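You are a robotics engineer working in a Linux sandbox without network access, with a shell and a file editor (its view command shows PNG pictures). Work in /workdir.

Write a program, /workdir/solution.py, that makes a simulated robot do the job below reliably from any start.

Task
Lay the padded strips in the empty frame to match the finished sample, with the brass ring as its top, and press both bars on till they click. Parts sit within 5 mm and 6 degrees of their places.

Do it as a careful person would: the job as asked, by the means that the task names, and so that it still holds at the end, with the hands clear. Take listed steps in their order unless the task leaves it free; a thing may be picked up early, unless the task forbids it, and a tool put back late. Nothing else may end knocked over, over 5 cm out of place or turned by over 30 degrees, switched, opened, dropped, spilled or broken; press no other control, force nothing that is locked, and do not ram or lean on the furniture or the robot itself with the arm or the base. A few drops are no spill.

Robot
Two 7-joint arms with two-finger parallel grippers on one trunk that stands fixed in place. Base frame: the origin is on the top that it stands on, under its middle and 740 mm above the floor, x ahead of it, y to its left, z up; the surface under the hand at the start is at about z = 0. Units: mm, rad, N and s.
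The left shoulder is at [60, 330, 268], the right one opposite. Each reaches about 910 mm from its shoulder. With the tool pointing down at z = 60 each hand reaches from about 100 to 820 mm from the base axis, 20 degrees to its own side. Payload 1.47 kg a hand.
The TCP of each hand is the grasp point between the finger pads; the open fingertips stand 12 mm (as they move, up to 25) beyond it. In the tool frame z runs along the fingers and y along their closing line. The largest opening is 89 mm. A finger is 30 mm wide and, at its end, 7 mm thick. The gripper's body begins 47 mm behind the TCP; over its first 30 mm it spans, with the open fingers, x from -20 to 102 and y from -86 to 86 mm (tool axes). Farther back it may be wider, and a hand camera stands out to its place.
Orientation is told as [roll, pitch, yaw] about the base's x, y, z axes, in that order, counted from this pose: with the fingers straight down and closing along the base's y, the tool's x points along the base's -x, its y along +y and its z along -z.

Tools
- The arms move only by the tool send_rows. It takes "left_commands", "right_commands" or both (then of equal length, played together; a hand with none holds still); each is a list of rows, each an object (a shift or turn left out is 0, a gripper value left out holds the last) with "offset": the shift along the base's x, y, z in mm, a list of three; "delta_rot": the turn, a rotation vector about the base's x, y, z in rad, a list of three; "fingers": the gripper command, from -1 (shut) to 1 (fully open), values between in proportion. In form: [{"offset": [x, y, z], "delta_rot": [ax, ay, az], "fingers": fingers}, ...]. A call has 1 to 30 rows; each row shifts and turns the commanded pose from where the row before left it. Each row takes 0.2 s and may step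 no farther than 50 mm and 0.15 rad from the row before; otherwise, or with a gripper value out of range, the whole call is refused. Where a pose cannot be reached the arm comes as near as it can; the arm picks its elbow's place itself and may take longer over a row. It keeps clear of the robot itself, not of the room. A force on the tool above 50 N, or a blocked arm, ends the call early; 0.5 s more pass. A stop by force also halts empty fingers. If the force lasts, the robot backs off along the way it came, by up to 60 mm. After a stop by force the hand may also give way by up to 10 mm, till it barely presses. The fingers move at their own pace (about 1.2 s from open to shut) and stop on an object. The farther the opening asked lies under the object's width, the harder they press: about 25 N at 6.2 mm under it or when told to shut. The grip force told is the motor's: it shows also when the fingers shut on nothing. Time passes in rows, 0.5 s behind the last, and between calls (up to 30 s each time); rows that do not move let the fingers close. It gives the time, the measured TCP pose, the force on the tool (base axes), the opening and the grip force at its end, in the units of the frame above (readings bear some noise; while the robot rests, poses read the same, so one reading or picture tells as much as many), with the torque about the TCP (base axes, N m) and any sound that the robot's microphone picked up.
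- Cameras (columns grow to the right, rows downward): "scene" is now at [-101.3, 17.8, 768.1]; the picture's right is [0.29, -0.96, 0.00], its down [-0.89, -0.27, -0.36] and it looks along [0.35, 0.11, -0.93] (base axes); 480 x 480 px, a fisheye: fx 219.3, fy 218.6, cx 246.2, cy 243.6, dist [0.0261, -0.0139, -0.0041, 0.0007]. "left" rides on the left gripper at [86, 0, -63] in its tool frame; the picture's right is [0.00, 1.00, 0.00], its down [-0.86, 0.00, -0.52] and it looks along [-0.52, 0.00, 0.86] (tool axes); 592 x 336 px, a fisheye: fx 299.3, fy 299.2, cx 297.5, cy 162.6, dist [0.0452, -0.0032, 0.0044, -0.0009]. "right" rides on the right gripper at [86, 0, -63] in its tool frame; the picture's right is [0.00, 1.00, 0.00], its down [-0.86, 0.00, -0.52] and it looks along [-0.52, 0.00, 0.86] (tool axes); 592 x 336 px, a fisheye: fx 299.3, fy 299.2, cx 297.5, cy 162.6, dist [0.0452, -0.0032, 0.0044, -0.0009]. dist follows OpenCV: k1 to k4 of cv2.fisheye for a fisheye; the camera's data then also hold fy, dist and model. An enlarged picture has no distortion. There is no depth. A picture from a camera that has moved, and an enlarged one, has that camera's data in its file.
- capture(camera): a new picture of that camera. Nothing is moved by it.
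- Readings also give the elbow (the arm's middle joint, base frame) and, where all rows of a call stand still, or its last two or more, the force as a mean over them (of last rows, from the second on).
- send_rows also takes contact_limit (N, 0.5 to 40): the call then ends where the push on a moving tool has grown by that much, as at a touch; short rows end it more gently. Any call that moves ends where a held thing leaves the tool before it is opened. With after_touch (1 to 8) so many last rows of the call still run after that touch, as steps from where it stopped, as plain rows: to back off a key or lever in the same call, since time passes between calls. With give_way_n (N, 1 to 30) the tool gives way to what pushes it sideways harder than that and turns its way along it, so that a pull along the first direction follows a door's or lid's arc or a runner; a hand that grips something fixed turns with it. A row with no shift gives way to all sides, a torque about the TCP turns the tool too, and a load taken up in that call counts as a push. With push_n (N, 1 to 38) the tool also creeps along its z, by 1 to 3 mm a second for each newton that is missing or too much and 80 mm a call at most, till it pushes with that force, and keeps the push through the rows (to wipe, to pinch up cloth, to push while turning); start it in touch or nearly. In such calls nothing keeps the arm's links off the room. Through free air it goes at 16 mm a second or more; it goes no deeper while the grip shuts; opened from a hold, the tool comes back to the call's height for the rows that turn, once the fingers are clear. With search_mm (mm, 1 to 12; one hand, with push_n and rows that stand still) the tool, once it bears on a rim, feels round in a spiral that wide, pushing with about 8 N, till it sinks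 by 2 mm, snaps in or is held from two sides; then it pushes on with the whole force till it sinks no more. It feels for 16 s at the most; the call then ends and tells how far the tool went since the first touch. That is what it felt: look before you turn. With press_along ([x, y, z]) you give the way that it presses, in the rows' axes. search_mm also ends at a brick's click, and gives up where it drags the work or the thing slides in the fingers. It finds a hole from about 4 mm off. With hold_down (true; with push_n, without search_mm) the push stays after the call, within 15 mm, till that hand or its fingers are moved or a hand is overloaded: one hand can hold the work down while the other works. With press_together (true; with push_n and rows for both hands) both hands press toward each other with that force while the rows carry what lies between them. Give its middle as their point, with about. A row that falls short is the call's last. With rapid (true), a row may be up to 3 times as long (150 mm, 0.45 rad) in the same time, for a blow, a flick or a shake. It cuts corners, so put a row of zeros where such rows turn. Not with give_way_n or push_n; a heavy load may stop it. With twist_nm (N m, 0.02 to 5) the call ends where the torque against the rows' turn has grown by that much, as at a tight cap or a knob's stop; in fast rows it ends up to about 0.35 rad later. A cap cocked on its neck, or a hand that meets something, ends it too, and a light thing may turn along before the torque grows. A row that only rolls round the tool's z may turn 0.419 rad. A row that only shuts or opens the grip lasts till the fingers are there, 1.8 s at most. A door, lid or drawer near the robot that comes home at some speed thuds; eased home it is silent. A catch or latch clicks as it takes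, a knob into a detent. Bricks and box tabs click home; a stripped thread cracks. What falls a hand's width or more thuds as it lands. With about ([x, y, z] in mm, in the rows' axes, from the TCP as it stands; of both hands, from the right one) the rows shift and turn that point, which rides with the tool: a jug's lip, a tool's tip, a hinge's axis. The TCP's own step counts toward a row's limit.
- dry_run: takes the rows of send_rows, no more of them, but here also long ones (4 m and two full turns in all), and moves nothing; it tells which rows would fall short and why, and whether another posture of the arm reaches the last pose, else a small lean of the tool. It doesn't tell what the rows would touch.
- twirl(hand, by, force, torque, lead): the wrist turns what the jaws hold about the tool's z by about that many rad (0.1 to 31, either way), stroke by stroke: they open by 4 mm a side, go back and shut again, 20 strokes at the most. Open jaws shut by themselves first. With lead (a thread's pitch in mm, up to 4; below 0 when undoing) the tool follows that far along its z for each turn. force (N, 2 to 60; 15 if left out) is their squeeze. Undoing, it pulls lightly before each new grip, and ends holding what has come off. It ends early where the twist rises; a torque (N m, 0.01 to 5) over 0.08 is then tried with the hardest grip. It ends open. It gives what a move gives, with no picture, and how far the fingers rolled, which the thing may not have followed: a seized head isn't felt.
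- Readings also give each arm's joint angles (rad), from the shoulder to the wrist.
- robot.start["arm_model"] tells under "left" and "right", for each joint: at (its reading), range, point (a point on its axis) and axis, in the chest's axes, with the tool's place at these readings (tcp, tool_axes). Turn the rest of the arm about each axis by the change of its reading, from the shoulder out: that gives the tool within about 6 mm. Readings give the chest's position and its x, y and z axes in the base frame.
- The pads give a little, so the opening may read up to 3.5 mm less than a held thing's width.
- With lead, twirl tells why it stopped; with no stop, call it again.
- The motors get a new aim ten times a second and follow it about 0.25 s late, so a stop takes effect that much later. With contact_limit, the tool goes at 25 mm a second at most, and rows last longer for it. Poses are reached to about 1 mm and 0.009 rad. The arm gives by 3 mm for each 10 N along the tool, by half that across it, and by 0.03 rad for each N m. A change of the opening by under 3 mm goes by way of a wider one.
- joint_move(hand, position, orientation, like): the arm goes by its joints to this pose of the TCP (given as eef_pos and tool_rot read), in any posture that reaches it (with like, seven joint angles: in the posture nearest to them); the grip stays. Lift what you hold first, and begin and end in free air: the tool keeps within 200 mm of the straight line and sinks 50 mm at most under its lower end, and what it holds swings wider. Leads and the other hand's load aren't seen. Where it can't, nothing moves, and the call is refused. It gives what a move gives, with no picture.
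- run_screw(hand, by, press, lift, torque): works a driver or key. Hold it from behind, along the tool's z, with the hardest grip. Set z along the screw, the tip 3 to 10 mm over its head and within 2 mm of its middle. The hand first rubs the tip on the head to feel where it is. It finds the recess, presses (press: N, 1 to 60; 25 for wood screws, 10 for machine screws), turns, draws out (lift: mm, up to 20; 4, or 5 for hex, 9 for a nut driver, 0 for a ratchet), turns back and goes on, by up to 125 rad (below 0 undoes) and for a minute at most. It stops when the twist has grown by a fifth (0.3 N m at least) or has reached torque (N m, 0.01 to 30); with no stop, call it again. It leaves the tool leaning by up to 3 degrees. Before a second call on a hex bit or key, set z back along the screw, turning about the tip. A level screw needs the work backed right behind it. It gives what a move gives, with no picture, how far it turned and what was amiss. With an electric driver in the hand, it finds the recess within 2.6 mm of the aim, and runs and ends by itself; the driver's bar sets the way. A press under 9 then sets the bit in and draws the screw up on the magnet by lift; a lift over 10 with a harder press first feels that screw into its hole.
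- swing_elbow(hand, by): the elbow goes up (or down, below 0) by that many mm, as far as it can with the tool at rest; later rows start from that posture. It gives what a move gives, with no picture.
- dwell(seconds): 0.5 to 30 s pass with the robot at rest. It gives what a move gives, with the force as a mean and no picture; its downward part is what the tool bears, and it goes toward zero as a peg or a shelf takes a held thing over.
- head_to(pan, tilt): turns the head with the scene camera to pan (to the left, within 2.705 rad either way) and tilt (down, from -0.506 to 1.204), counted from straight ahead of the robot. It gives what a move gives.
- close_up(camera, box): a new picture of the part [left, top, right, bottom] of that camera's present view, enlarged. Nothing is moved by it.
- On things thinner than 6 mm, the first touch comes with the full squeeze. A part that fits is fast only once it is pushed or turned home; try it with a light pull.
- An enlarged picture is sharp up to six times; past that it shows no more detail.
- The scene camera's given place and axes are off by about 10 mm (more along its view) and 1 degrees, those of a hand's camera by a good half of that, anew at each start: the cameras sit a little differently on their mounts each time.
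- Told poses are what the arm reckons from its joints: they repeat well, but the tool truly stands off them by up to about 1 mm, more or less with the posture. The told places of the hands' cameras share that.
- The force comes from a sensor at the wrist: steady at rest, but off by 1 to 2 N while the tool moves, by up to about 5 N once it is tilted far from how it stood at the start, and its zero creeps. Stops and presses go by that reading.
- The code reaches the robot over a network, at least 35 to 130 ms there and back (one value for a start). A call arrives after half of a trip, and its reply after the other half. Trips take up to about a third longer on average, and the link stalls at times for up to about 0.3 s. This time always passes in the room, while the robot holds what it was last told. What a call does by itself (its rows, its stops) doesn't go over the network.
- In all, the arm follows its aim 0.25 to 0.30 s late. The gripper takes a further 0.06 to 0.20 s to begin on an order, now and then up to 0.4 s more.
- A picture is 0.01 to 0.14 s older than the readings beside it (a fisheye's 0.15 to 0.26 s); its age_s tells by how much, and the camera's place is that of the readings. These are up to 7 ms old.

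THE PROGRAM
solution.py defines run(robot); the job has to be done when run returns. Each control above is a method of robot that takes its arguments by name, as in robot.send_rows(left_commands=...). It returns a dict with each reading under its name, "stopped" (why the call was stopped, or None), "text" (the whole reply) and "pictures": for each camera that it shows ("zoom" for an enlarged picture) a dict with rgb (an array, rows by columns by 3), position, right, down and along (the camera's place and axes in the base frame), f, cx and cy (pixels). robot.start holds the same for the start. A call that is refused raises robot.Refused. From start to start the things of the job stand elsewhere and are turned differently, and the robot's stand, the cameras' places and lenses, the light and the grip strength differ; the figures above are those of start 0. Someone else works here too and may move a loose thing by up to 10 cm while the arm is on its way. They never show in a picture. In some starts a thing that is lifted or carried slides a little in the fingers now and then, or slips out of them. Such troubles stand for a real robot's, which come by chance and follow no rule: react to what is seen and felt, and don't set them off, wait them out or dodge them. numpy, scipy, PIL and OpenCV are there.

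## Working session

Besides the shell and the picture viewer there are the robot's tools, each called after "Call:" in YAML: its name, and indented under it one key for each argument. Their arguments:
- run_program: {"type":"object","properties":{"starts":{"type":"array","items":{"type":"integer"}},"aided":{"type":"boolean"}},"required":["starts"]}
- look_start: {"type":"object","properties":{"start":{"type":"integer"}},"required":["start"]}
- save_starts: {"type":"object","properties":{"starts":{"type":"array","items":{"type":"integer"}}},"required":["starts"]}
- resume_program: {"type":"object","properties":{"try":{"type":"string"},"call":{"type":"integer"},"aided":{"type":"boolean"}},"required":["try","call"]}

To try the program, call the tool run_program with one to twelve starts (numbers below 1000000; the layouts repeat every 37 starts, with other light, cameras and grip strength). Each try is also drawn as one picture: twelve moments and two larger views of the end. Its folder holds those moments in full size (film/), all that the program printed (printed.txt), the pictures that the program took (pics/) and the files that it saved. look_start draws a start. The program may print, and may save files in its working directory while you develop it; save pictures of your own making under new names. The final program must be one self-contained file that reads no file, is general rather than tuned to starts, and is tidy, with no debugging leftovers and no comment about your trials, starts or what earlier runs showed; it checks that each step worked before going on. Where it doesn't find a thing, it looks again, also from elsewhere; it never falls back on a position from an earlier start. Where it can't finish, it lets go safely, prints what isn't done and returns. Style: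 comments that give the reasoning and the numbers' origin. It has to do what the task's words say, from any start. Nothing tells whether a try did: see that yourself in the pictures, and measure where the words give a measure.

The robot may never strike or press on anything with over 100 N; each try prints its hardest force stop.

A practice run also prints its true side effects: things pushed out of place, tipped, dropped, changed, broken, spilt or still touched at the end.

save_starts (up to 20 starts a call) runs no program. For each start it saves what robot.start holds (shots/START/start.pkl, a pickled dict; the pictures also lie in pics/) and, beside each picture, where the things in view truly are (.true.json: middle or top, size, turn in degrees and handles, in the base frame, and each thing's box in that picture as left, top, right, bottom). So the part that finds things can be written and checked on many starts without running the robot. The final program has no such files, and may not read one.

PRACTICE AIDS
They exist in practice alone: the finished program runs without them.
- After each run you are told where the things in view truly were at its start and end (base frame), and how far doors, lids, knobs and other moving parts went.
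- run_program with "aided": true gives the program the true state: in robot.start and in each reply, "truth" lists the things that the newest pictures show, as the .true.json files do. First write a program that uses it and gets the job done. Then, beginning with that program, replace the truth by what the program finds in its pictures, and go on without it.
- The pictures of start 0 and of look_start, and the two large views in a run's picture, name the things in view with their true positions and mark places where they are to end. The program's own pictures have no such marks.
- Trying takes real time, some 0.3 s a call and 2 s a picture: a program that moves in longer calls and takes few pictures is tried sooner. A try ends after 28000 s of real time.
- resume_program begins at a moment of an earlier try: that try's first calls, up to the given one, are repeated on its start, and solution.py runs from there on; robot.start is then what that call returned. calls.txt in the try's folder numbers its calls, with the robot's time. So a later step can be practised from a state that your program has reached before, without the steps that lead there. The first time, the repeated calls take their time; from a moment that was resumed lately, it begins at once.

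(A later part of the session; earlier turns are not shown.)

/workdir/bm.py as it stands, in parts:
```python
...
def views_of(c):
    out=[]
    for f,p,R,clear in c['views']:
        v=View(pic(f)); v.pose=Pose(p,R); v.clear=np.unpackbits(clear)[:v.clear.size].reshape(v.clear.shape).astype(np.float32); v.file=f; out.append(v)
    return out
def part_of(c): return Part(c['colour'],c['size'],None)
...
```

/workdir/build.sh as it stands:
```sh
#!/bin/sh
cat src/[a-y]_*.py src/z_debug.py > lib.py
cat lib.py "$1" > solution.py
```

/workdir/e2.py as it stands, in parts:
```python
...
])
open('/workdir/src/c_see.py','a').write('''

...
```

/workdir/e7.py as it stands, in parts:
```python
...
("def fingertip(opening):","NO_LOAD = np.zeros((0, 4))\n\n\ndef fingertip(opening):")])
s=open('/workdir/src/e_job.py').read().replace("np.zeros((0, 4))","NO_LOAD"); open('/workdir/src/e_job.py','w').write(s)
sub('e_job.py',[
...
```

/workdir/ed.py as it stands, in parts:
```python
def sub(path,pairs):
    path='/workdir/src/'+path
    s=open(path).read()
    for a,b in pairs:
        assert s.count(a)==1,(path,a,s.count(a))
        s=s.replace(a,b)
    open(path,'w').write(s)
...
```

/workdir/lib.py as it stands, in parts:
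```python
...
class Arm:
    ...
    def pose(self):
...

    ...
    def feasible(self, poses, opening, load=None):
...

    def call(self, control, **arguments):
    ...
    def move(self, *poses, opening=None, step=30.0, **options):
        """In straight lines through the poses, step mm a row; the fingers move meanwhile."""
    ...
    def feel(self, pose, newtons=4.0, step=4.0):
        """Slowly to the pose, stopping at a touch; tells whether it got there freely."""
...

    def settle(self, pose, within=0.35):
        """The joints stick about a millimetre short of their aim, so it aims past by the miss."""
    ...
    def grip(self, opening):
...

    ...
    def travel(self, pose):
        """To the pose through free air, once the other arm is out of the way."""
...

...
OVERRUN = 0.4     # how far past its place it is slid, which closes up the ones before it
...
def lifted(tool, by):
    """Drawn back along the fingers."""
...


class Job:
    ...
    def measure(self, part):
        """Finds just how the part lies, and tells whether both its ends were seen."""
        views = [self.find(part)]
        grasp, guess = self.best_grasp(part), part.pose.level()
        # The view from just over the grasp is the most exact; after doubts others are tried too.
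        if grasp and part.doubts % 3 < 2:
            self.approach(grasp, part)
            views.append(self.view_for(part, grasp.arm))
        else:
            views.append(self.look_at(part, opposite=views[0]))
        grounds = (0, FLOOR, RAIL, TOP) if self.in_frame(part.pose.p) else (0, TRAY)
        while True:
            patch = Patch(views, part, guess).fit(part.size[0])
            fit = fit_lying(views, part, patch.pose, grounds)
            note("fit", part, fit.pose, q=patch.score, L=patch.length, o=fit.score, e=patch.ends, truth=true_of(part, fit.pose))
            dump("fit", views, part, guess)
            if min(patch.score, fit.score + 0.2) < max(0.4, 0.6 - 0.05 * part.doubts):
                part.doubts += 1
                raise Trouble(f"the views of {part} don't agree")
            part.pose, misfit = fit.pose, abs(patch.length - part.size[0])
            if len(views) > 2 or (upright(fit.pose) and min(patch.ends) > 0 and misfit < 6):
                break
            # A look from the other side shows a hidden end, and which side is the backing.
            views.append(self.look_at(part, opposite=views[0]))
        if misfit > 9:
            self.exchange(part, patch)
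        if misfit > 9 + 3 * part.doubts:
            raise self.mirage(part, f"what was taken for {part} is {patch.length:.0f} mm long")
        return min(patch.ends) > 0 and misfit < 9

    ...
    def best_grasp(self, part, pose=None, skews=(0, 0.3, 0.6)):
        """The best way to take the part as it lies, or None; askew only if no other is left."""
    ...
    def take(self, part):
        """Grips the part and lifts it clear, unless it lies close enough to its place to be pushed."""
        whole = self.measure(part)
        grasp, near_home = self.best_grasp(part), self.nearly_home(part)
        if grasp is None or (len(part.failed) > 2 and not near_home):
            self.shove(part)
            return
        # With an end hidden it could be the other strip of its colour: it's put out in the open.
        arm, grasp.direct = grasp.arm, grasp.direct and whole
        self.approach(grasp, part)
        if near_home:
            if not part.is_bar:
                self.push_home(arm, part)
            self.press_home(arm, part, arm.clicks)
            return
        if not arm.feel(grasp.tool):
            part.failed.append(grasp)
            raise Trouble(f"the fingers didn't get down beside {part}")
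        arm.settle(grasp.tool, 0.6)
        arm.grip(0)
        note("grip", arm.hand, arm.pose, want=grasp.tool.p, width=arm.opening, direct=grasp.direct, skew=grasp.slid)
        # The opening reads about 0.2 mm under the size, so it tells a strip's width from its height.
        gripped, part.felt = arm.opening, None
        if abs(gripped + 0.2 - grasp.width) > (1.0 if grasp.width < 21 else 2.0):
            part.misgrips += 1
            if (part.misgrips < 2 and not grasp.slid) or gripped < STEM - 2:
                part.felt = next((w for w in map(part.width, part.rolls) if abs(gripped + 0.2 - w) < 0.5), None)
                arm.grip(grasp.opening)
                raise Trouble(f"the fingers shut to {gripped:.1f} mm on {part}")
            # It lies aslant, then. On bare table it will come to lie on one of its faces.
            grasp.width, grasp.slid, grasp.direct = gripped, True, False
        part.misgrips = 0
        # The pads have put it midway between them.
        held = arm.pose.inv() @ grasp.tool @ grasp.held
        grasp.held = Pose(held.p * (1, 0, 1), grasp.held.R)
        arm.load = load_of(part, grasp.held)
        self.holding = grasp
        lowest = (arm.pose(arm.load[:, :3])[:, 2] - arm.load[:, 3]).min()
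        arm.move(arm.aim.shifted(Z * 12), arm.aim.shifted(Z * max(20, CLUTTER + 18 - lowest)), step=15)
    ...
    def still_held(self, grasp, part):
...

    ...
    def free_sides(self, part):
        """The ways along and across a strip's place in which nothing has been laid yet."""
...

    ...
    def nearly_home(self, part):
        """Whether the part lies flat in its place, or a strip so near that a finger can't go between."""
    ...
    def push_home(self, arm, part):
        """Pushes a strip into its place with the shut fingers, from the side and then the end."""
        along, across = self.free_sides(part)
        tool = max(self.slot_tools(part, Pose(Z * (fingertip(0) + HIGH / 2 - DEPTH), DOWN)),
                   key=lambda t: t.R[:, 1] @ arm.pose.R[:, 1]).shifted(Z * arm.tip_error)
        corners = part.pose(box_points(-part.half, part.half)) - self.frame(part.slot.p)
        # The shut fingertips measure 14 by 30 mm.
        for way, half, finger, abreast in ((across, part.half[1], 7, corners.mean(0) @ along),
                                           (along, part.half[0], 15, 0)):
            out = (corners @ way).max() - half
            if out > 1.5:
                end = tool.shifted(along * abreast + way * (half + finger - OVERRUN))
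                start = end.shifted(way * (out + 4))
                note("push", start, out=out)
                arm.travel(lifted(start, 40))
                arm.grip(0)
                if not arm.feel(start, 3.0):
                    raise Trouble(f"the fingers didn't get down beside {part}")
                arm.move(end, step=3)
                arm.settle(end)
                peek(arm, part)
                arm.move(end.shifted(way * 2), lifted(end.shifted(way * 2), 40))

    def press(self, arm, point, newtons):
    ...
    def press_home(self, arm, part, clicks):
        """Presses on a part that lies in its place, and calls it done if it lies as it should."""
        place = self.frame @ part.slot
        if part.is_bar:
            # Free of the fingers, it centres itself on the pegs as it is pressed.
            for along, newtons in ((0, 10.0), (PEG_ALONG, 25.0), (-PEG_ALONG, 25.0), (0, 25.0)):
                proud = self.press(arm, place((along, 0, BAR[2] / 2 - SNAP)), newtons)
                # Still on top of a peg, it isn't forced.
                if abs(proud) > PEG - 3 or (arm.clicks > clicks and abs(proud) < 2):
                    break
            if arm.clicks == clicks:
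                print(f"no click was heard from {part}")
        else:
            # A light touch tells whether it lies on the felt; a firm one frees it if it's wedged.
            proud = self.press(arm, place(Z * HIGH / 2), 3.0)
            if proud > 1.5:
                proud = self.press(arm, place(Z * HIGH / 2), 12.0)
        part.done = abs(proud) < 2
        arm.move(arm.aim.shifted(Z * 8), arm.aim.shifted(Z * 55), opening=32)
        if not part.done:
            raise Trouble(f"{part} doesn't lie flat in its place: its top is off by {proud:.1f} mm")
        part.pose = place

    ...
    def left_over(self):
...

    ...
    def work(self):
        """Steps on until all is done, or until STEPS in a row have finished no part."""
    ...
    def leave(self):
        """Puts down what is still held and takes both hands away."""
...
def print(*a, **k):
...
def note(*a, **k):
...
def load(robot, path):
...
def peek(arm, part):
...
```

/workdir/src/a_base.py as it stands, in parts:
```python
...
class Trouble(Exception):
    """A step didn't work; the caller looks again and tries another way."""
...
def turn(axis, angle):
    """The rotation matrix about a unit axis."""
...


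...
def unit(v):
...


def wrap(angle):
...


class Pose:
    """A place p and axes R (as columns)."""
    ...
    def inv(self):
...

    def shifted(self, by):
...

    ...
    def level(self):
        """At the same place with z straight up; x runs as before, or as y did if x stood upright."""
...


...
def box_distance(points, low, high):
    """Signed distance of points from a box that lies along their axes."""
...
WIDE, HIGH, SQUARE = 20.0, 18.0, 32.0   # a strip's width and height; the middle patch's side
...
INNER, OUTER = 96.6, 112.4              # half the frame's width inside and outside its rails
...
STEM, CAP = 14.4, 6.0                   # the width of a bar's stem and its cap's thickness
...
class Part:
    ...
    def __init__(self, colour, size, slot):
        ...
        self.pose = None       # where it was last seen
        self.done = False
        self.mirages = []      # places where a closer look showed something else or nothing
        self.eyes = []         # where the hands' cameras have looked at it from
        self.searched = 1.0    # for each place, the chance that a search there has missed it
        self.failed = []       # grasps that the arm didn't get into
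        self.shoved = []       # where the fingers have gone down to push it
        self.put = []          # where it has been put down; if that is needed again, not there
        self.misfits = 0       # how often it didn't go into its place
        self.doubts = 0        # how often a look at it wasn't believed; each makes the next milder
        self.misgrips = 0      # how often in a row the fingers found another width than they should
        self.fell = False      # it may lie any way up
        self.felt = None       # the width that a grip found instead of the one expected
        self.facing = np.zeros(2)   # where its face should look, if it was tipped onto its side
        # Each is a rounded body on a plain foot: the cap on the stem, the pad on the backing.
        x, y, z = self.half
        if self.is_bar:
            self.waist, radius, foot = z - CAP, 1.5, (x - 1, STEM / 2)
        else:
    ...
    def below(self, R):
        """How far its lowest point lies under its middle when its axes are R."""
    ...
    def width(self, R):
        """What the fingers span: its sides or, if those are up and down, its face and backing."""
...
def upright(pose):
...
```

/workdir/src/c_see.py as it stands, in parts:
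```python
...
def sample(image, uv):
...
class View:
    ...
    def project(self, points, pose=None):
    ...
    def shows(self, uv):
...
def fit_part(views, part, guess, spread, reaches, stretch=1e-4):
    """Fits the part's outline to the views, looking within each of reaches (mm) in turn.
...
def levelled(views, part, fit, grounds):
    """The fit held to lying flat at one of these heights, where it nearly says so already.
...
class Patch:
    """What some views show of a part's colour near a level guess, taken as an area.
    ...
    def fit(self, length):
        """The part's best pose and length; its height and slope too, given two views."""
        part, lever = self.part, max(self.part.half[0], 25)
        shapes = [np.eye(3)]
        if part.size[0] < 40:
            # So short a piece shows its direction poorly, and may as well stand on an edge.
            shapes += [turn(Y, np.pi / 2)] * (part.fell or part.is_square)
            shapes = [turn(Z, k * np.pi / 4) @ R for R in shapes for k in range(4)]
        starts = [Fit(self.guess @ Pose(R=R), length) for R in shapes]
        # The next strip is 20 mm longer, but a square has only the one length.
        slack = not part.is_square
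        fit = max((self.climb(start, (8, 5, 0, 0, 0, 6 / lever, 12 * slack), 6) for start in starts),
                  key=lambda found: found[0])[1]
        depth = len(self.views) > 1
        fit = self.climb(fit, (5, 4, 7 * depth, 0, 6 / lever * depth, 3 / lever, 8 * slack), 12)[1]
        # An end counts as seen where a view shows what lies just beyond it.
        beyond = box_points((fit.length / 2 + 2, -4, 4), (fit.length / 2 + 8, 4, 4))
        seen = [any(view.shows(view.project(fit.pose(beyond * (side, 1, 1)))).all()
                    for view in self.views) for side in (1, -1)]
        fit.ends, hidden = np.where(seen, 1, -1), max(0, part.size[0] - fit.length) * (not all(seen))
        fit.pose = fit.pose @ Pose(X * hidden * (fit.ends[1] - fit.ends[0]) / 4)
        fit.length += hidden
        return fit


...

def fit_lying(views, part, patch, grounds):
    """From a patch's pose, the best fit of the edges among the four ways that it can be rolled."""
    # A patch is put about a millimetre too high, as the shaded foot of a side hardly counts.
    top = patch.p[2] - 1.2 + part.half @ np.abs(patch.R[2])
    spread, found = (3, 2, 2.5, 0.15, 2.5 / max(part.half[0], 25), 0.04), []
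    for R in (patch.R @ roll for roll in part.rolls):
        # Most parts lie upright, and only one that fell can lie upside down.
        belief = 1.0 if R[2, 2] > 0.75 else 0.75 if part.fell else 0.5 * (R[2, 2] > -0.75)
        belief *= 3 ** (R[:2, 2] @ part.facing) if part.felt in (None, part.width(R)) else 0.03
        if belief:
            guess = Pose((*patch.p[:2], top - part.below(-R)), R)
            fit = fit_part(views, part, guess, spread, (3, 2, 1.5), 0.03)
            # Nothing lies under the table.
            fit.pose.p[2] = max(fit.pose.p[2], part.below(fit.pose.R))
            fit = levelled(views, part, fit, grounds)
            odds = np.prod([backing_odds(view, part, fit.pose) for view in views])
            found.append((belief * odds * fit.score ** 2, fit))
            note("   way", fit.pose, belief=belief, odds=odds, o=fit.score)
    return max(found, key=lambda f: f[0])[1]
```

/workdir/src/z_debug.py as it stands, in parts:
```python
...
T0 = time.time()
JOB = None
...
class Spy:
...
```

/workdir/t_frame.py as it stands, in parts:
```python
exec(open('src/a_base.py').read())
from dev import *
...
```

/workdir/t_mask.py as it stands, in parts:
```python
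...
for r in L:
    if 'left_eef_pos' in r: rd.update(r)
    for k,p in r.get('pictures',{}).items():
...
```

```bash
cd /workdir; cp -r src src_v4; cat > e1.py <<'EOF'
from ed import *
sub('src/c_see.py',[
('''        # The next strip is 20 mm longer, but a square has only the one length.
        slack = not part.is_square
''','''        # The next strip is 20 mm longer, but squares and bars have only the one length.
        slack = not (part.is_square or part.is_bar)
'''),
('''def fit_lying(views, part, patch, grounds):
    """From a patch's pose, the best fit of the edges among the four ways that it can be rolled."""
    # A patch is put about a millimetre too high, as the shaded foot of a side hardly counts.
    top = patch.p[2] - 1.2 + part.half @ np.abs(patch.R[2])
    spread, found = (3, 2, 2.5, 0.15, 2.5 / max(part.half[0], 25), 0.04), []
    for R in (patch.R @ roll for roll in part.rolls):
        # Most parts lie upright, and only one that fell can lie upside down.
        belief = 1.0 if R[2, 2] > 0.75 else 0.75 if part.fell else 0.5 * (R[2, 2] > -0.75)
        belief *= 3 ** (R[:2, 2] @ part.facing) if part.felt in (None, part.width(R)) else 0.03
        if belief:
''','''def belief_in(part, R):
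    """How likely the part is to lie with the axes R, from what has happened to it."""
    # Most parts lie upright, and only one that fell can lie upside down.
    belief = 1.0 if R[2, 2] > 0.75 else 0.75 if part.fell else 0.5 * (R[2, 2] > -0.75)
    return belief * (3 ** (R[:2, 2] @ part.facing) if part.felt in (None, part.width(R)) else 0.03)


def bar_section(views, part, patch):
    """A bar's pose from the lines that the corners of its T-shaped section draw along it.

    Its outline alone looks much the same whichever way it is rolled.
    """
    y, z = part.half[1:]
    corners = np.array([(0, s * a, b) for s in (1, -1) for a, b in (
        (y - 0.4, z - 0.4), (y - 0.4, part.waist + 0.4), (STEM / 2, part.waist), (STEM / 2, -z))])
    rolls = np.array([turn(X, angle) for angle in np.arange(0, 2 * np.pi, np.pi / 30)])
    shifts = np.array(list(itertools.product([0], np.arange(-7, 7.1, 0.5), np.arange(-9, 9.1, 0.75))))
    # Unless it leans on something it rests in one of four ways; that counts like one more line.
    resting = (rolls[:, 2] @ np.array(part.rolls)[:, 2].T).max(1) > np.cos(0.13)
    score = (np.log([belief_in(part, patch.R @ roll) for roll in rolls]) + 0.8 * resting)[:, None]
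    score = score - ((shifts / (1, 5, 7)) ** 2).sum(1) / 2
    places = (corners @ rolls.transpose(0, 2, 1))[:, None] + shifts[:, None]
    t, along = np.arange(-32, 32, 0.25), np.arange(-60, 61, 3)[:, None, None] * X
    for view in views:
        eye = patch.inv()(view.pose.p) * (0, 1, 1)
        across = unit(np.cross(X, eye))
        uv = view.project(patch(along + t[:, None] * across))
        shown = cv2.erode(np.uint8(view.shows(uv)), np.ones((1, 9)))
        change = np.gradient(np.log(sample(view.rgb, uv) + 6), 0.25, axis=1)
        slope = np.linalg.norm((change * shown[..., None]).sum(0), axis=-1) / (shown.sum(0) + 3)
        # A peak of the slope is a line; a corner in view that draws none speaks against the pose.
        lines = np.tanh((slope - gaussian_filter(slope, 6)).clip(0) / 0.03) - 0.35
        rays = corners[:, None] + np.arange(1, 25)[:, None] * (unit(eye) @ rolls)[:, None, None]
        seen = np.minimum(box_distance(rays, (-1, 0.5 - y, part.waist + 0.5), (1, y - 0.5, z - 0.5)),
                          box_distance(rays, (-1, -STEM / 2, -z), (1, STEM / 2, z - 1))).min(-1) > 0
        at = places @ across / (1 - places @ eye / (eye @ eye))
        # Corners that fall on the same line share it.
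        middle = at[:, len(shifts) // 2]
        crowd = (np.exp(-((middle[:, None] - middle[..., None]) / 1.5) ** 2) * seen[:, None]).sum(-1)
        score = score + (np.interp(at, t, lines) * (seen / np.maximum(crowd, 1))[:, None]).sum(-1)
    i, j = np.unravel_index(score.argmax(), score.shape)
    note("   section", patch @ Pose(shifts[j], rolls[i]), roll=wrap(i * np.pi / 30), ways=score.max(1)[[0, 11, 49, 30]], best=score.max())
    return patch @ Pose(shifts[j], rolls[i])


def fit_lying(views, part, patch, grounds):
    """From a patch's pose, the best fit of the edges among the ways that it can be rolled."""
    spread, found = np.array((3, 2, 2.5, 0.15, 2.5 / max(part.half[0], 25), 0.04)), []
    if part.is_bar and part.fell:
        along = fit_part(views, part, patch, spread, (3, 2, 1.5), 0.03).pose.R[:, 0]
        across = unit(np.cross(Z, along))
        guess = bar_section(views, part, Pose(patch.p, np.array([along, across, np.cross(along, across)]).T))
        fit = fit_part(views, part, guess, spread * (1, 0.1, 0.1, 0.02, 0.1, 0.1), (3, 2, 1.5), 0.03)
        return levelled(views, part, fit, grounds)
    # A patch is put about a millimetre too high, as the shaded foot of a side hardly counts.
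    top = patch.p[2] - 1.2 + part.half @ np.abs(patch.R[2])
    for R in (patch.R @ roll for roll in part.rolls):
        belief = belief_in(part, R)
        if belief:
'''),
])
sub('src/a_base.py',[
('''        self.misfits = 0       # how often it didn't go into its place
''','''        self.misfits = 0       # how often it didn't go into its place
        self.pushes = 0        # how often it was found lying almost in its place
''')])
sub('src/e_job.py',[
('''            if len(views) > 2 or (upright(fit.pose) and min(patch.ends) > 0 and misfit < 6):
                break
''','''            plain = upright(fit.pose) and not (part.is_bar and part.fell)
            if len(views) > 2 or (plain and min(patch.ends) > 0 and misfit < 6):
                break
'''),
('''        grasp, near_home = self.best_grasp(part), self.nearly_home(part)
''','''        grasp, near_home = self.best_grasp(part), self.nearly_home(part)
        # Where two pushes haven't put it right, it is taken out again.
        part.pushes += near_home
        near_home = near_home and part.pushes % 3 > 0
'''),
('''        gripped, part.felt = arm.opening, None
        if abs(gripped + 0.2 - grasp.width) > (1.0 if grasp.width < 21 else 2.0):
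            part.misgrips += 1
            if (part.misgrips < 2 and not grasp.slid) or gripped < STEM - 2:
                part.felt = next((w for w in map(part.width, part.rolls) if abs(gripped + 0.2 - w) < 0.5), None)
                arm.grip(grasp.opening)
''','''        gripped, part.felt = arm.opening, None
        if abs(gripped + 0.2 - grasp.width) > (2.0 if grasp.width > 30 or grasp.width == STEM else 0.9):
            part.misgrips += 1
            part.fell |= part.is_bar
            widths = [w for w in map(part.width, part.rolls) if abs(gripped + 0.2 - w) < (0.5, 2)[w == STEM]]
            if (part.misgrips < 2 + len(widths) and not grasp.slid) or gripped < STEM - 2:
                part.felt = widths[0] if widths else None
                arm.grip(grasp.opening)
'''),
('''        # The shut fingertips measure 14 by 30 mm.
        for way, half, finger, abreast in ((across, part.half[1], 7, corners.mean(0) @ along),
                                           (along, part.half[0], 15, 0)):
            out = (corners @ way).max() - half
            if out > 1.5:
                end = tool.shifted(along * abreast + way * (half + finger - OVERRUN))
                start = end.shifted(way * (out + 4))
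                note("push", start, out=out)
                arm.travel(lifted(start, 40))
                arm.grip(0)
                if not arm.feel(start, 3.0):
                    raise Trouble(f"the fingers didn't get down beside {part}")
                arm.move(end, step=3)
                arm.settle(end)
                peek(arm, part)
                arm.move(end.shifted(way * 2), lifted(end.shifted(way * 2), 40))
''','''        # In line with an outermost strip there may stand a peg; the fingers pass outside it.
        outward = (self.frame.R @ part.slot.p) @ across
        past_peg = across * np.sign(outward) * 9 * (abs(outward) > INNER - WIDE)
        # The shut fingertips measure 14 by 30 mm.
        for way, half, finger, abreast in ((across, part.half[1], 7, along * (corners.mean(0) @ along)),
                                           (along, part.half[0], 15, past_peg)):
            out = (corners @ way).max() - half
            if out > 1.5:
                end = tool.shifted(abreast + way * (half + finger - OVERRUN))
                start = end.shifted(way * (out + 4))
                note("push", start, out=out)
                arm.travel(lifted(start, 40))
                arm.grip(0)
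                if arm.feel(start, 3.0):
                    arm.move(end, step=3)
                    arm.settle(end)
                elif out > 5:
                    # Less than that may be the error of the look alone.
                    raise Trouble(f"the fingers didn't get down beside {part}")
                peek(arm, part)
                arm.move(arm.aim.shifted(way * 2), lifted(arm.aim.shifted(way * 2), 40))
'''),
('''        if not part.done:
            raise Trouble(f"{part} doesn't lie flat''','''        if not part.done:
            part.fell |= part.is_bar
            raise Trouble(f"{part} doesn't lie flat'''),
])
EOF
python3 e1.py && ./build.sh x4.py && cat > x7.py <<'EOF'
from bm import *
import lib,time
B=pickle.load(open('bars.pkl','rb'))+[c for c in C if c['colour']=='brown'][:12]
for c in B:
    V=views_of(c); part=part_of(c); part.fell=True; g=Pose(*c['guess']).level()
    p=Patch(V,part,g).fit(225); lib.note=lambda *a,**k:None
    f=fit_lying(V,part,p.pose,(0,6,8,14,24))
    R=f.pose.R
    print(c['run'][5:],c['call'],len(V),'patch z %.1f q %.2f'%(p.pose.p[2],p.score),p.ends,'roll %.2f z %.1f pitch %.3f o %.2f'%(np.arctan2(R[2,1],R[2,2]),f.pose.p[2],R[2,0],f.score), np.round(f.pose.p[:2]-p.pose.p[:2],1))
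EOF
OMP_NUM_THREADS=1 python3 x7.py
```

```text
Traceback (most recent call last):
  File "/workdir/e1.py", line 2, in <module>
    sub('src/c_see.py',[
    ~~~^^^^^^^^^^^^^^^^^
  File "/workdir/ed.py", line 4, in sub
    s=open(path).read()
      ~~~~^^^^^^
FileNotFoundError: [Errno 2] No such file or directory: '/workdir/src/src/c_see.py'
python3.13: can't open file '/workdir/x7.py': [Errno 2] No such file or directory
```

```bash
cd /workdir; sed -i "s#sub('src/#sub('#" e1.py; python3 e1.py && ./build.sh x4.py; cat > x7.py <<'EOF'
from bm import *
import lib,time
B=pickle.load(open('bars.pkl','rb'))+[c for c in C if c['colour']=='brown'][:12]
for c in B:
    V=views_of(c); part=part_of(c); part.fell=True; g=Pose(*c['guess']).level()
    p=Patch(V,part,g).fit(225); lib.note=lambda *a,**k:None
    f=fit_lying(V,part,p.pose,(0,6,8,14,24))
    R=f.pose.R
    print(c['run'][5:],c['call'],len(V),'patch z %.1f q %.2f'%(p.pose.p[2],p.score),p.ends,'roll %.2f z %.1f pitch %.3f o %.2f'%(np.arctan2(R[2,1],R[2,2]),f.pose.p[2],R[2,0],f.score), np.round(f.pose.p[:2]-p.pose.p[:2],1))
EOF
OMP_NUM_THREADS=1 python3 x7.py
```

```text
034_start53 69 2 patch z 15.3 q 0.92 [1 1] roll -0.10 z 15.3 pitch 0.046 o 0.89 [0.5 0.5]
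034_start53 94 3 patch z 17.1 q 0.73 [1 1] roll -1.14 z 24.3 pitch 0.001 o 0.72 [ 0.4 -0.3]
034_start53 107 2 patch z 15.2 q 0.92 [1 1] roll 0.10 z 14.1 pitch 0.047 o 0.84 [ 1.7 -0.7]
034_start53 127 2 patch z 10.1 q 0.93 [1 1] roll 0.00 z 9.0 pitch -0.003 o 0.78 [0.6 0.4]
034_start53 148 2 patch z 13.7 q 0.73 [1 1] roll -1.14 z 24.3 pitch 0.000 o 0.73 [ 0.4 -0.6]
034_start53 177 3 patch z 22.7 q 0.82 [1 1] roll 1.88 z 28.8 pitch 0.002 o 0.81 [ 0.7 -0.5]
034_start53 193 3 patch z 22.2 q 0.83 [1 1] roll 1.88 z 28.8 pitch 0.005 o 0.70 [1.  0.7]
034_start53 207 3 patch z 21.1 q 0.81 [1 1] roll 1.78 z 29.2 pitch 0.002 o 0.85 [0.1 0.7]
034_start53 221 3 patch z 20.7 q 0.81 [1 1] roll 1.78 z 28.5 pitch -0.005 o 0.88 [-0.2  0.7]
034_start53 242 2 patch z 4.7 q 0.82 [1 1] roll -3.14 z 9.0 pitch 0.000 o 0.79 [-1.6 -0.5]
034_start53 257 2 patch z 3.9 q 0.83 [1 1] roll 0.11 z 1.5 pitch 0.020 o 0.70 [-0.8  1.4]
034_start53 272 2 patch z 5.3 q 0.78 [1 1] roll -3.14 z 9.0 pitch 0.000 o 0.85 [-1.5 -0.4]
034_start53 293 2 patch z 1.9 q 0.56 [1 1] roll 3.14 z 9.0 pitch 0.000 o 0.83 [-1.4  0.6]
034_start53 301 2 patch z -0.2 q 0.57 [1 1] roll -3.14 z 9.0 pitch 0.001 o 0.86 [-3.1  0.5]
034_start53 316 2 patch z 0.5 q 0.58 [1 1] roll -0.63 z 6.9 pitch 0.001 o 0.80 [-4.6 -1.6]
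034_start53 338 3 patch z 1.2 q 0.69 [1 1] roll 3.14 z 9.0 pitch -0.000 o 0.83 [-2.2  0.2]
034_start53 351 2 patch z 1.6 q 0.90 [1 1] roll -3.14 z 9.0 pitch 0.000 o 0.87 [ 0.1 -0.2]
023_start29 673 3 patch z 18.5 q 0.86 [1 1] roll -0.00 z 17.0 pitch -0.001 o 0.80 [0.6 1.3]
023_start29 698 2 patch z 17.3 q 0.92 [1 1] roll -0.10 z 18.5 pitch -0.053 o 0.68 [-2.1 -0.3]
023_start4 726 2 patch z 15.3 q 0.93 [1 1] roll 0.00 z 15.9 pitch 0.046 o 0.83 [-1.1  0.5]
023_start4 748 2 patch z 10.3 q 0.93 [1 1] roll -0.00 z 9.0 pitch -0.001 o 0.85 [-0.3  0.6]
023_start4 795 2 patch z 22.8 q 0.96 [1 1] roll 0.52 z 24.6 pitch -0.001 o 0.81 [-2.7  1.1]
024_start0 682 2 patch z 11.9 q 0.91 [ 1 -1] roll -0.00 z 9.0 pitch 0.001 o 0.75 [1.1 1.8]
024_start0 718 3 patch z 18.2 q 0.80 [ 1 -1] roll -0.00 z 17.0 pitch -0.001 o 0.76 [ 0.6 -3.6]
024_start0 739 2 patch z 10.5 q 0.85 [1 1] roll -0.00 z 9.0 pitch -0.004 o 0.65 [-0.6  3.1]
024_start0 752 2 patch z 11.1 q 0.88 [1 1] roll -0.00 z 9.0 pitch 0.004 o 0.72 [-0.8 -0.3]
024_start2 760 2 patch z 18.9 q 0.93 [-1  1] roll 0.00 z 17.0 pitch 0.002 o 0.92 [ 0.1 -1.1]
024_start2 782 2 patch z 18.5 q 0.91 [-1  1] roll -0.00 z 17.0 pitch 0.001 o 0.88 [-0.4 -0.5]
024_start27 578 3 patch z 10.3 q 0.92 [-1  1] roll -0.00 z 9.0 pitch 0.000 o 0.86 [0.1 0. ]
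```

```bash
cd /workdir; cat > e2.py <<'EOF'
from ed import *
sub('c_see.py',[
('''    score = score - ((shifts / (1, 5, 7)) ** 2).sum(1) / 2
''','''    sunk = np.array([part.below(patch.R @ roll) for roll in rolls])[:, None] - patch(shifts)[:, 2]
    score = score - ((shifts / (1, 5, 7)) ** 2).sum(1) / 2 - (sunk.clip(0) / 2) ** 2 / 2
''')])
EOF
python3 e2.py; cat > x8.py <<'EOF'


def run(robot):
    global JOB
    job = JOB = Job(Spy(robot))
    rnd = np.random.default_rng(int(abs(robot.start["left_eef_pos"][0] + robot.start["right_eef_pos"][1]) * 10))
    plan = {int(k): w for k, w in zip(rnd.choice(np.arange(9, 17), 2, replace=False), ("hover", "low"))}
    plan[int(rnd.integers(0, 2))] = "low"
    plan[int(rnd.integers(17, 19))] = "hover"
    note("PLAN", str(plan))
    def due(part, why):
        k = job.parts.index(part)
        return plan.get(k) == why and plan.pop(k)
    def drop(grasp, why):
        arm = grasp.arm
        arm.grip(grasp.width + 7); arm.call("dwell", seconds=0.5); arm.grip(0)
        note("DROP", grasp.part, why)
        peek(arm, grasp.part)
        job.still_held(grasp, grasp.part)
    oldlower, oldover = job.lower, job.over_frame
    def over(grasp, part):
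        home = oldover(grasp, part); arm = grasp.arm
        if due(part, "hover"):
            if part.is_bar:
                mid = Pose((arm.aim @ grasp.held).p)
                for r in rnd.permutation([0.9, -0.9, 0.6, -0.6]):
                    to = (mid @ Pose(R=turn(arm.aim.R[:, 0], r)) @ mid.inv() @ arm.aim).shifted(Z * 10)
                    q, g = arm.feasible([to], 30)
                    if g[0] > 25 and np.abs(q[0] - arm.q).max() < 1.2: arm.move(to); break
            drop(grasp, "hover")
        return home
    def lower(grasp, part, floor, height):
        if due(part, "low"):
            along, across = job.free_sides(part)
            if rnd.random() < 0.5: grasp.arm.move(grasp.arm.aim.shifted(along * 6 + across * 4))
            drop(grasp, "low")
        return oldlower(grasp, part, floor, height)
    job.lower, job.over_frame = lower, over
    job.work()
    job.leave()
    note("END", *job.left_over(), real=time.time() - T0)
    builtins.print('\n' * 3000)
EOF
./build.sh x8.py; OMP_NUM_THREADS=1 python3 x7.py | head -17 | tail -8; cat r1.py; cat src/z_debug.py
```

```text
034_start53 242 2 patch z 4.7 q 0.82 [1 1] roll -3.14 z 9.0 pitch -0.000 o 0.78 [-1.4 -0.4]
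034_start53 257 2 patch z 3.9 q 0.83 [1 1] roll -3.14 z 9.0 pitch 0.001 o 0.78 [-0.7  0.2]
034_start53 272 2 patch z 5.3 q 0.78 [1 1] roll -3.14 z 9.0 pitch 0.000 o 0.85 [-1.4 -0.4]
034_start53 293 2 patch z 1.9 q 0.56 [1 1] roll 3.14 z 9.0 pitch 0.000 o 0.83 [-1.4  0.6]
034_start53 301 2 patch z -0.2 q 0.57 [1 1] roll -3.14 z 9.0 pitch 0.001 o 0.86 [-3.1  0.5]
034_start53 316 2 patch z 0.5 q 0.58 [1 1] roll 3.14 z 9.0 pitch 0.000 o 0.83 [-4.1  0.7]
034_start53 338 3 patch z 1.2 q 0.69 [1 1] roll 3.14 z 9.0 pitch -0.000 o 0.83 [-2.2  0.2]
034_start53 351 2 patch z 1.6 q 0.90 [1 1] roll -3.14 z 9.0 pitch -0.000 o 0.86 [-0.  -0.2]


def run(robot):
    global JOB
    job = JOB = Job(Spy(robot))
    job.work()
    job.leave()
    note("END", *job.left_over(), real=time.time() - T0)
    builtins.print('\n' * 3000)

import time, pickle, os
T0 = time.time()
JOB = None
def fmt(v):
    if isinstance(v, Pose):
        R = v.R @ DOWN if v.R[2, 2] < -0.3 else v.R
        return "<%s|%s>" % (" ".join("%.1f" % x for x in v.p), " ".join("%.3f" % x for x in Rotation.from_matrix(R).as_euler("xyz")))
    if isinstance(v, np.ndarray): return "[%s]" % " ".join("%.4g" % round(x, 3 if np.abs(v).max() < 0.2 else 1) for x in v.ravel())
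    if isinstance(v, (float, np.floating)): return "%.2f" % v
    return str(v)
import builtins, traceback
def print(*a, **k):
    note("TROUBLE", *a)
    if a and isinstance(a[0], Exception) and not isinstance(a[0], Trouble): builtins.print(traceback.format_exc()[-900:])
def note(*a, **k):
    builtins.print("%4.0f" % (JOB.readings["time"] if JOB else 0), "#%d" % CALLS[0], *map(fmt, a), *("%s=%s" % (n, fmt(v)) for n, v in k.items()), flush=True)
CALLS = [0]
class Spy:
    def __init__(s, robot): s._r = robot; s.start = robot.start; s.Refused = robot.Refused
    def __getattr__(s, name):
        f = getattr(s._r, name)
        def g(**k):
            CALLS[0] += 1
            r = f(**k)
            if name in ('capture', 'close_up'):
                TRUTH['n'] = TRUTH.get('n', 2) + 1
                if 'truth' in r: TRUTH['t'] = r['truth']
            extra = [l for l in r['text'].split('\n') if not (l.startswith(('left_', 'right_', 'chest', 'head', 'time')) or 'joints allow' in l or l.startswith('stops so far'))]
            extra = [e for e in extra if 'changed by as much' not in e]
            if name in ('send_rows', 'joint_move') and extra: note('   ', name, [e[:18] if 'changed by as much' in e else e[:150] for e in extra])
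            return r
        return g
def save(job, name):
    r = job.robot; job.robot = None
    for a in job.arms: a.robot = None
    ch = job.chart; v = ch.views; ch.views = []; like = ch.like; ch.like = {'wood': like['wood']}
    pts = ch.points; ch.points = pts.astype(np.float32)
    def plain(o):
        if isinstance(o, Pose): return ('Pose', o.p, o.R)
        if isinstance(o, (list, tuple)): return type(o)(plain(x) for x in o)
        return o
    st = dict(frame=plain(job.frame), sample=plain(job.sample), lay=job.lay, furniture=plain(job.furniture), scene_mount=job.scene_mount,
              parts=[(p.colour, p.size, plain(p.slot), plain(p.pose), p.done) for p in job.parts],
              arms=[(a.mount, a.tip_error, plain(a.aim)) for a in job.arms], call=CALLS[0],
              start={k: v for k, v in r.start.items() if k != 'pictures'}, wood=(like['wood'] * 255).astype(np.uint8), tray=(like['tray'] * 255).astype(np.uint8), seen=ch.seen)
    pickle.dump(st, open(name + '.pkl', 'wb'))
    ch.views = v; ch.like = like; ch.points = pts
    job.robot = r
    for a in job.arms: a.robot = r
def load(robot, path):
    st = pickle.load(open(path, 'rb'))
    def rich(o):
        if isinstance(o, tuple) and len(o) == 3 and isinstance(o[0], str): return Pose(o[1], o[2])
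        if isinstance(o, (list, tuple)): return type(o)(rich(x) for x in o)
        return o
    now = robot.start; robot.start = {**st['start'], **{k: v for k, v in now.items() if k != 'arm_model'}}
    job = Job(robot); job.frame = rich(st['frame']); job.sample = rich(st['sample']); job.lay = st['lay']; job.furniture[:] = rich(st['furniture']); job.scene_mount = st['scene_mount']
    for c, size, slot, pose, done in st['parts']:
        p = Part(c, BAR if c == 'brown' else size, rich(slot)); p.pose = rich(pose); p.done = done; job.parts.append(p)
        if p.is_bar: p.slot = Pose((0, np.sign(p.slot.p[1]) * PEG_ACROSS, RAIL + BAR[2] / 2))
    for a, (m, t, aim) in zip(job.arms, st['arms']): a.mount, a.tip_error, a.aim = m, t, rich(aim)
    ch = Chart.__new__(Chart); xs, ys = np.arange(-40, 820, 2.5), np.arange(-1020, 1020, 2.5)
    ch.points = np.stack([*np.meshgrid(xs, ys, indexing='ij'), np.full((len(xs), len(ys)), 16.)], -1); ch.like = {k: st.get(k, 0 * st['wood']) / np.float32(255) for k in ('wood', 'tray')}; ch.seen = st['seen']; ch.views = []
    job.ready = True; job.chart = ch; CALLS[0] = st['call']
    return job
TRUTH = {}
def true_of(part, pose):
    T = [t for t in TRUTH.get('t', []) if abs(t['size'][0] - part.size[0]) < 3 or part.is_bar]
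    if not T: return None
    t = min(T, key=lambda t: np.linalg.norm(t['centre'] - pose.p))
    return "%s,%s,%s" % (t['centre'], t['yaw'], t['tilt'])
ND = [0]
def dump(kind, views, part, guess, **k):
    ND[0] += 1
    pickle.dump(dict(kind=kind, views=[(v.call, v.pose.p, v.pose.R, np.packbits(v.clear > 0)) for v in views], colour=part and part.colour, size=part and part.size, guess=(guess.p, guess.R),
                     truth=TRUTH.get('t'), **{n: (v.p, v.R) if isinstance(v, Pose) else v for n, v in k.items()}), open('d%03d_%s.pkl' % (CALLS[0], kind), 'wb'))
_vi = View.__init__
def _init(s, picture, *a):
    _vi(s, picture, *a); s.call = TRUTH.get('n')
View.__init__ = _init

def peek(arm, part):
    if 'truth' in arm.robot.start:
        arm.robot.capture(camera=arm.hand)
        note('peek', arm.pose, arm.opening, arm.force, true_of(part, arm.pose))
```

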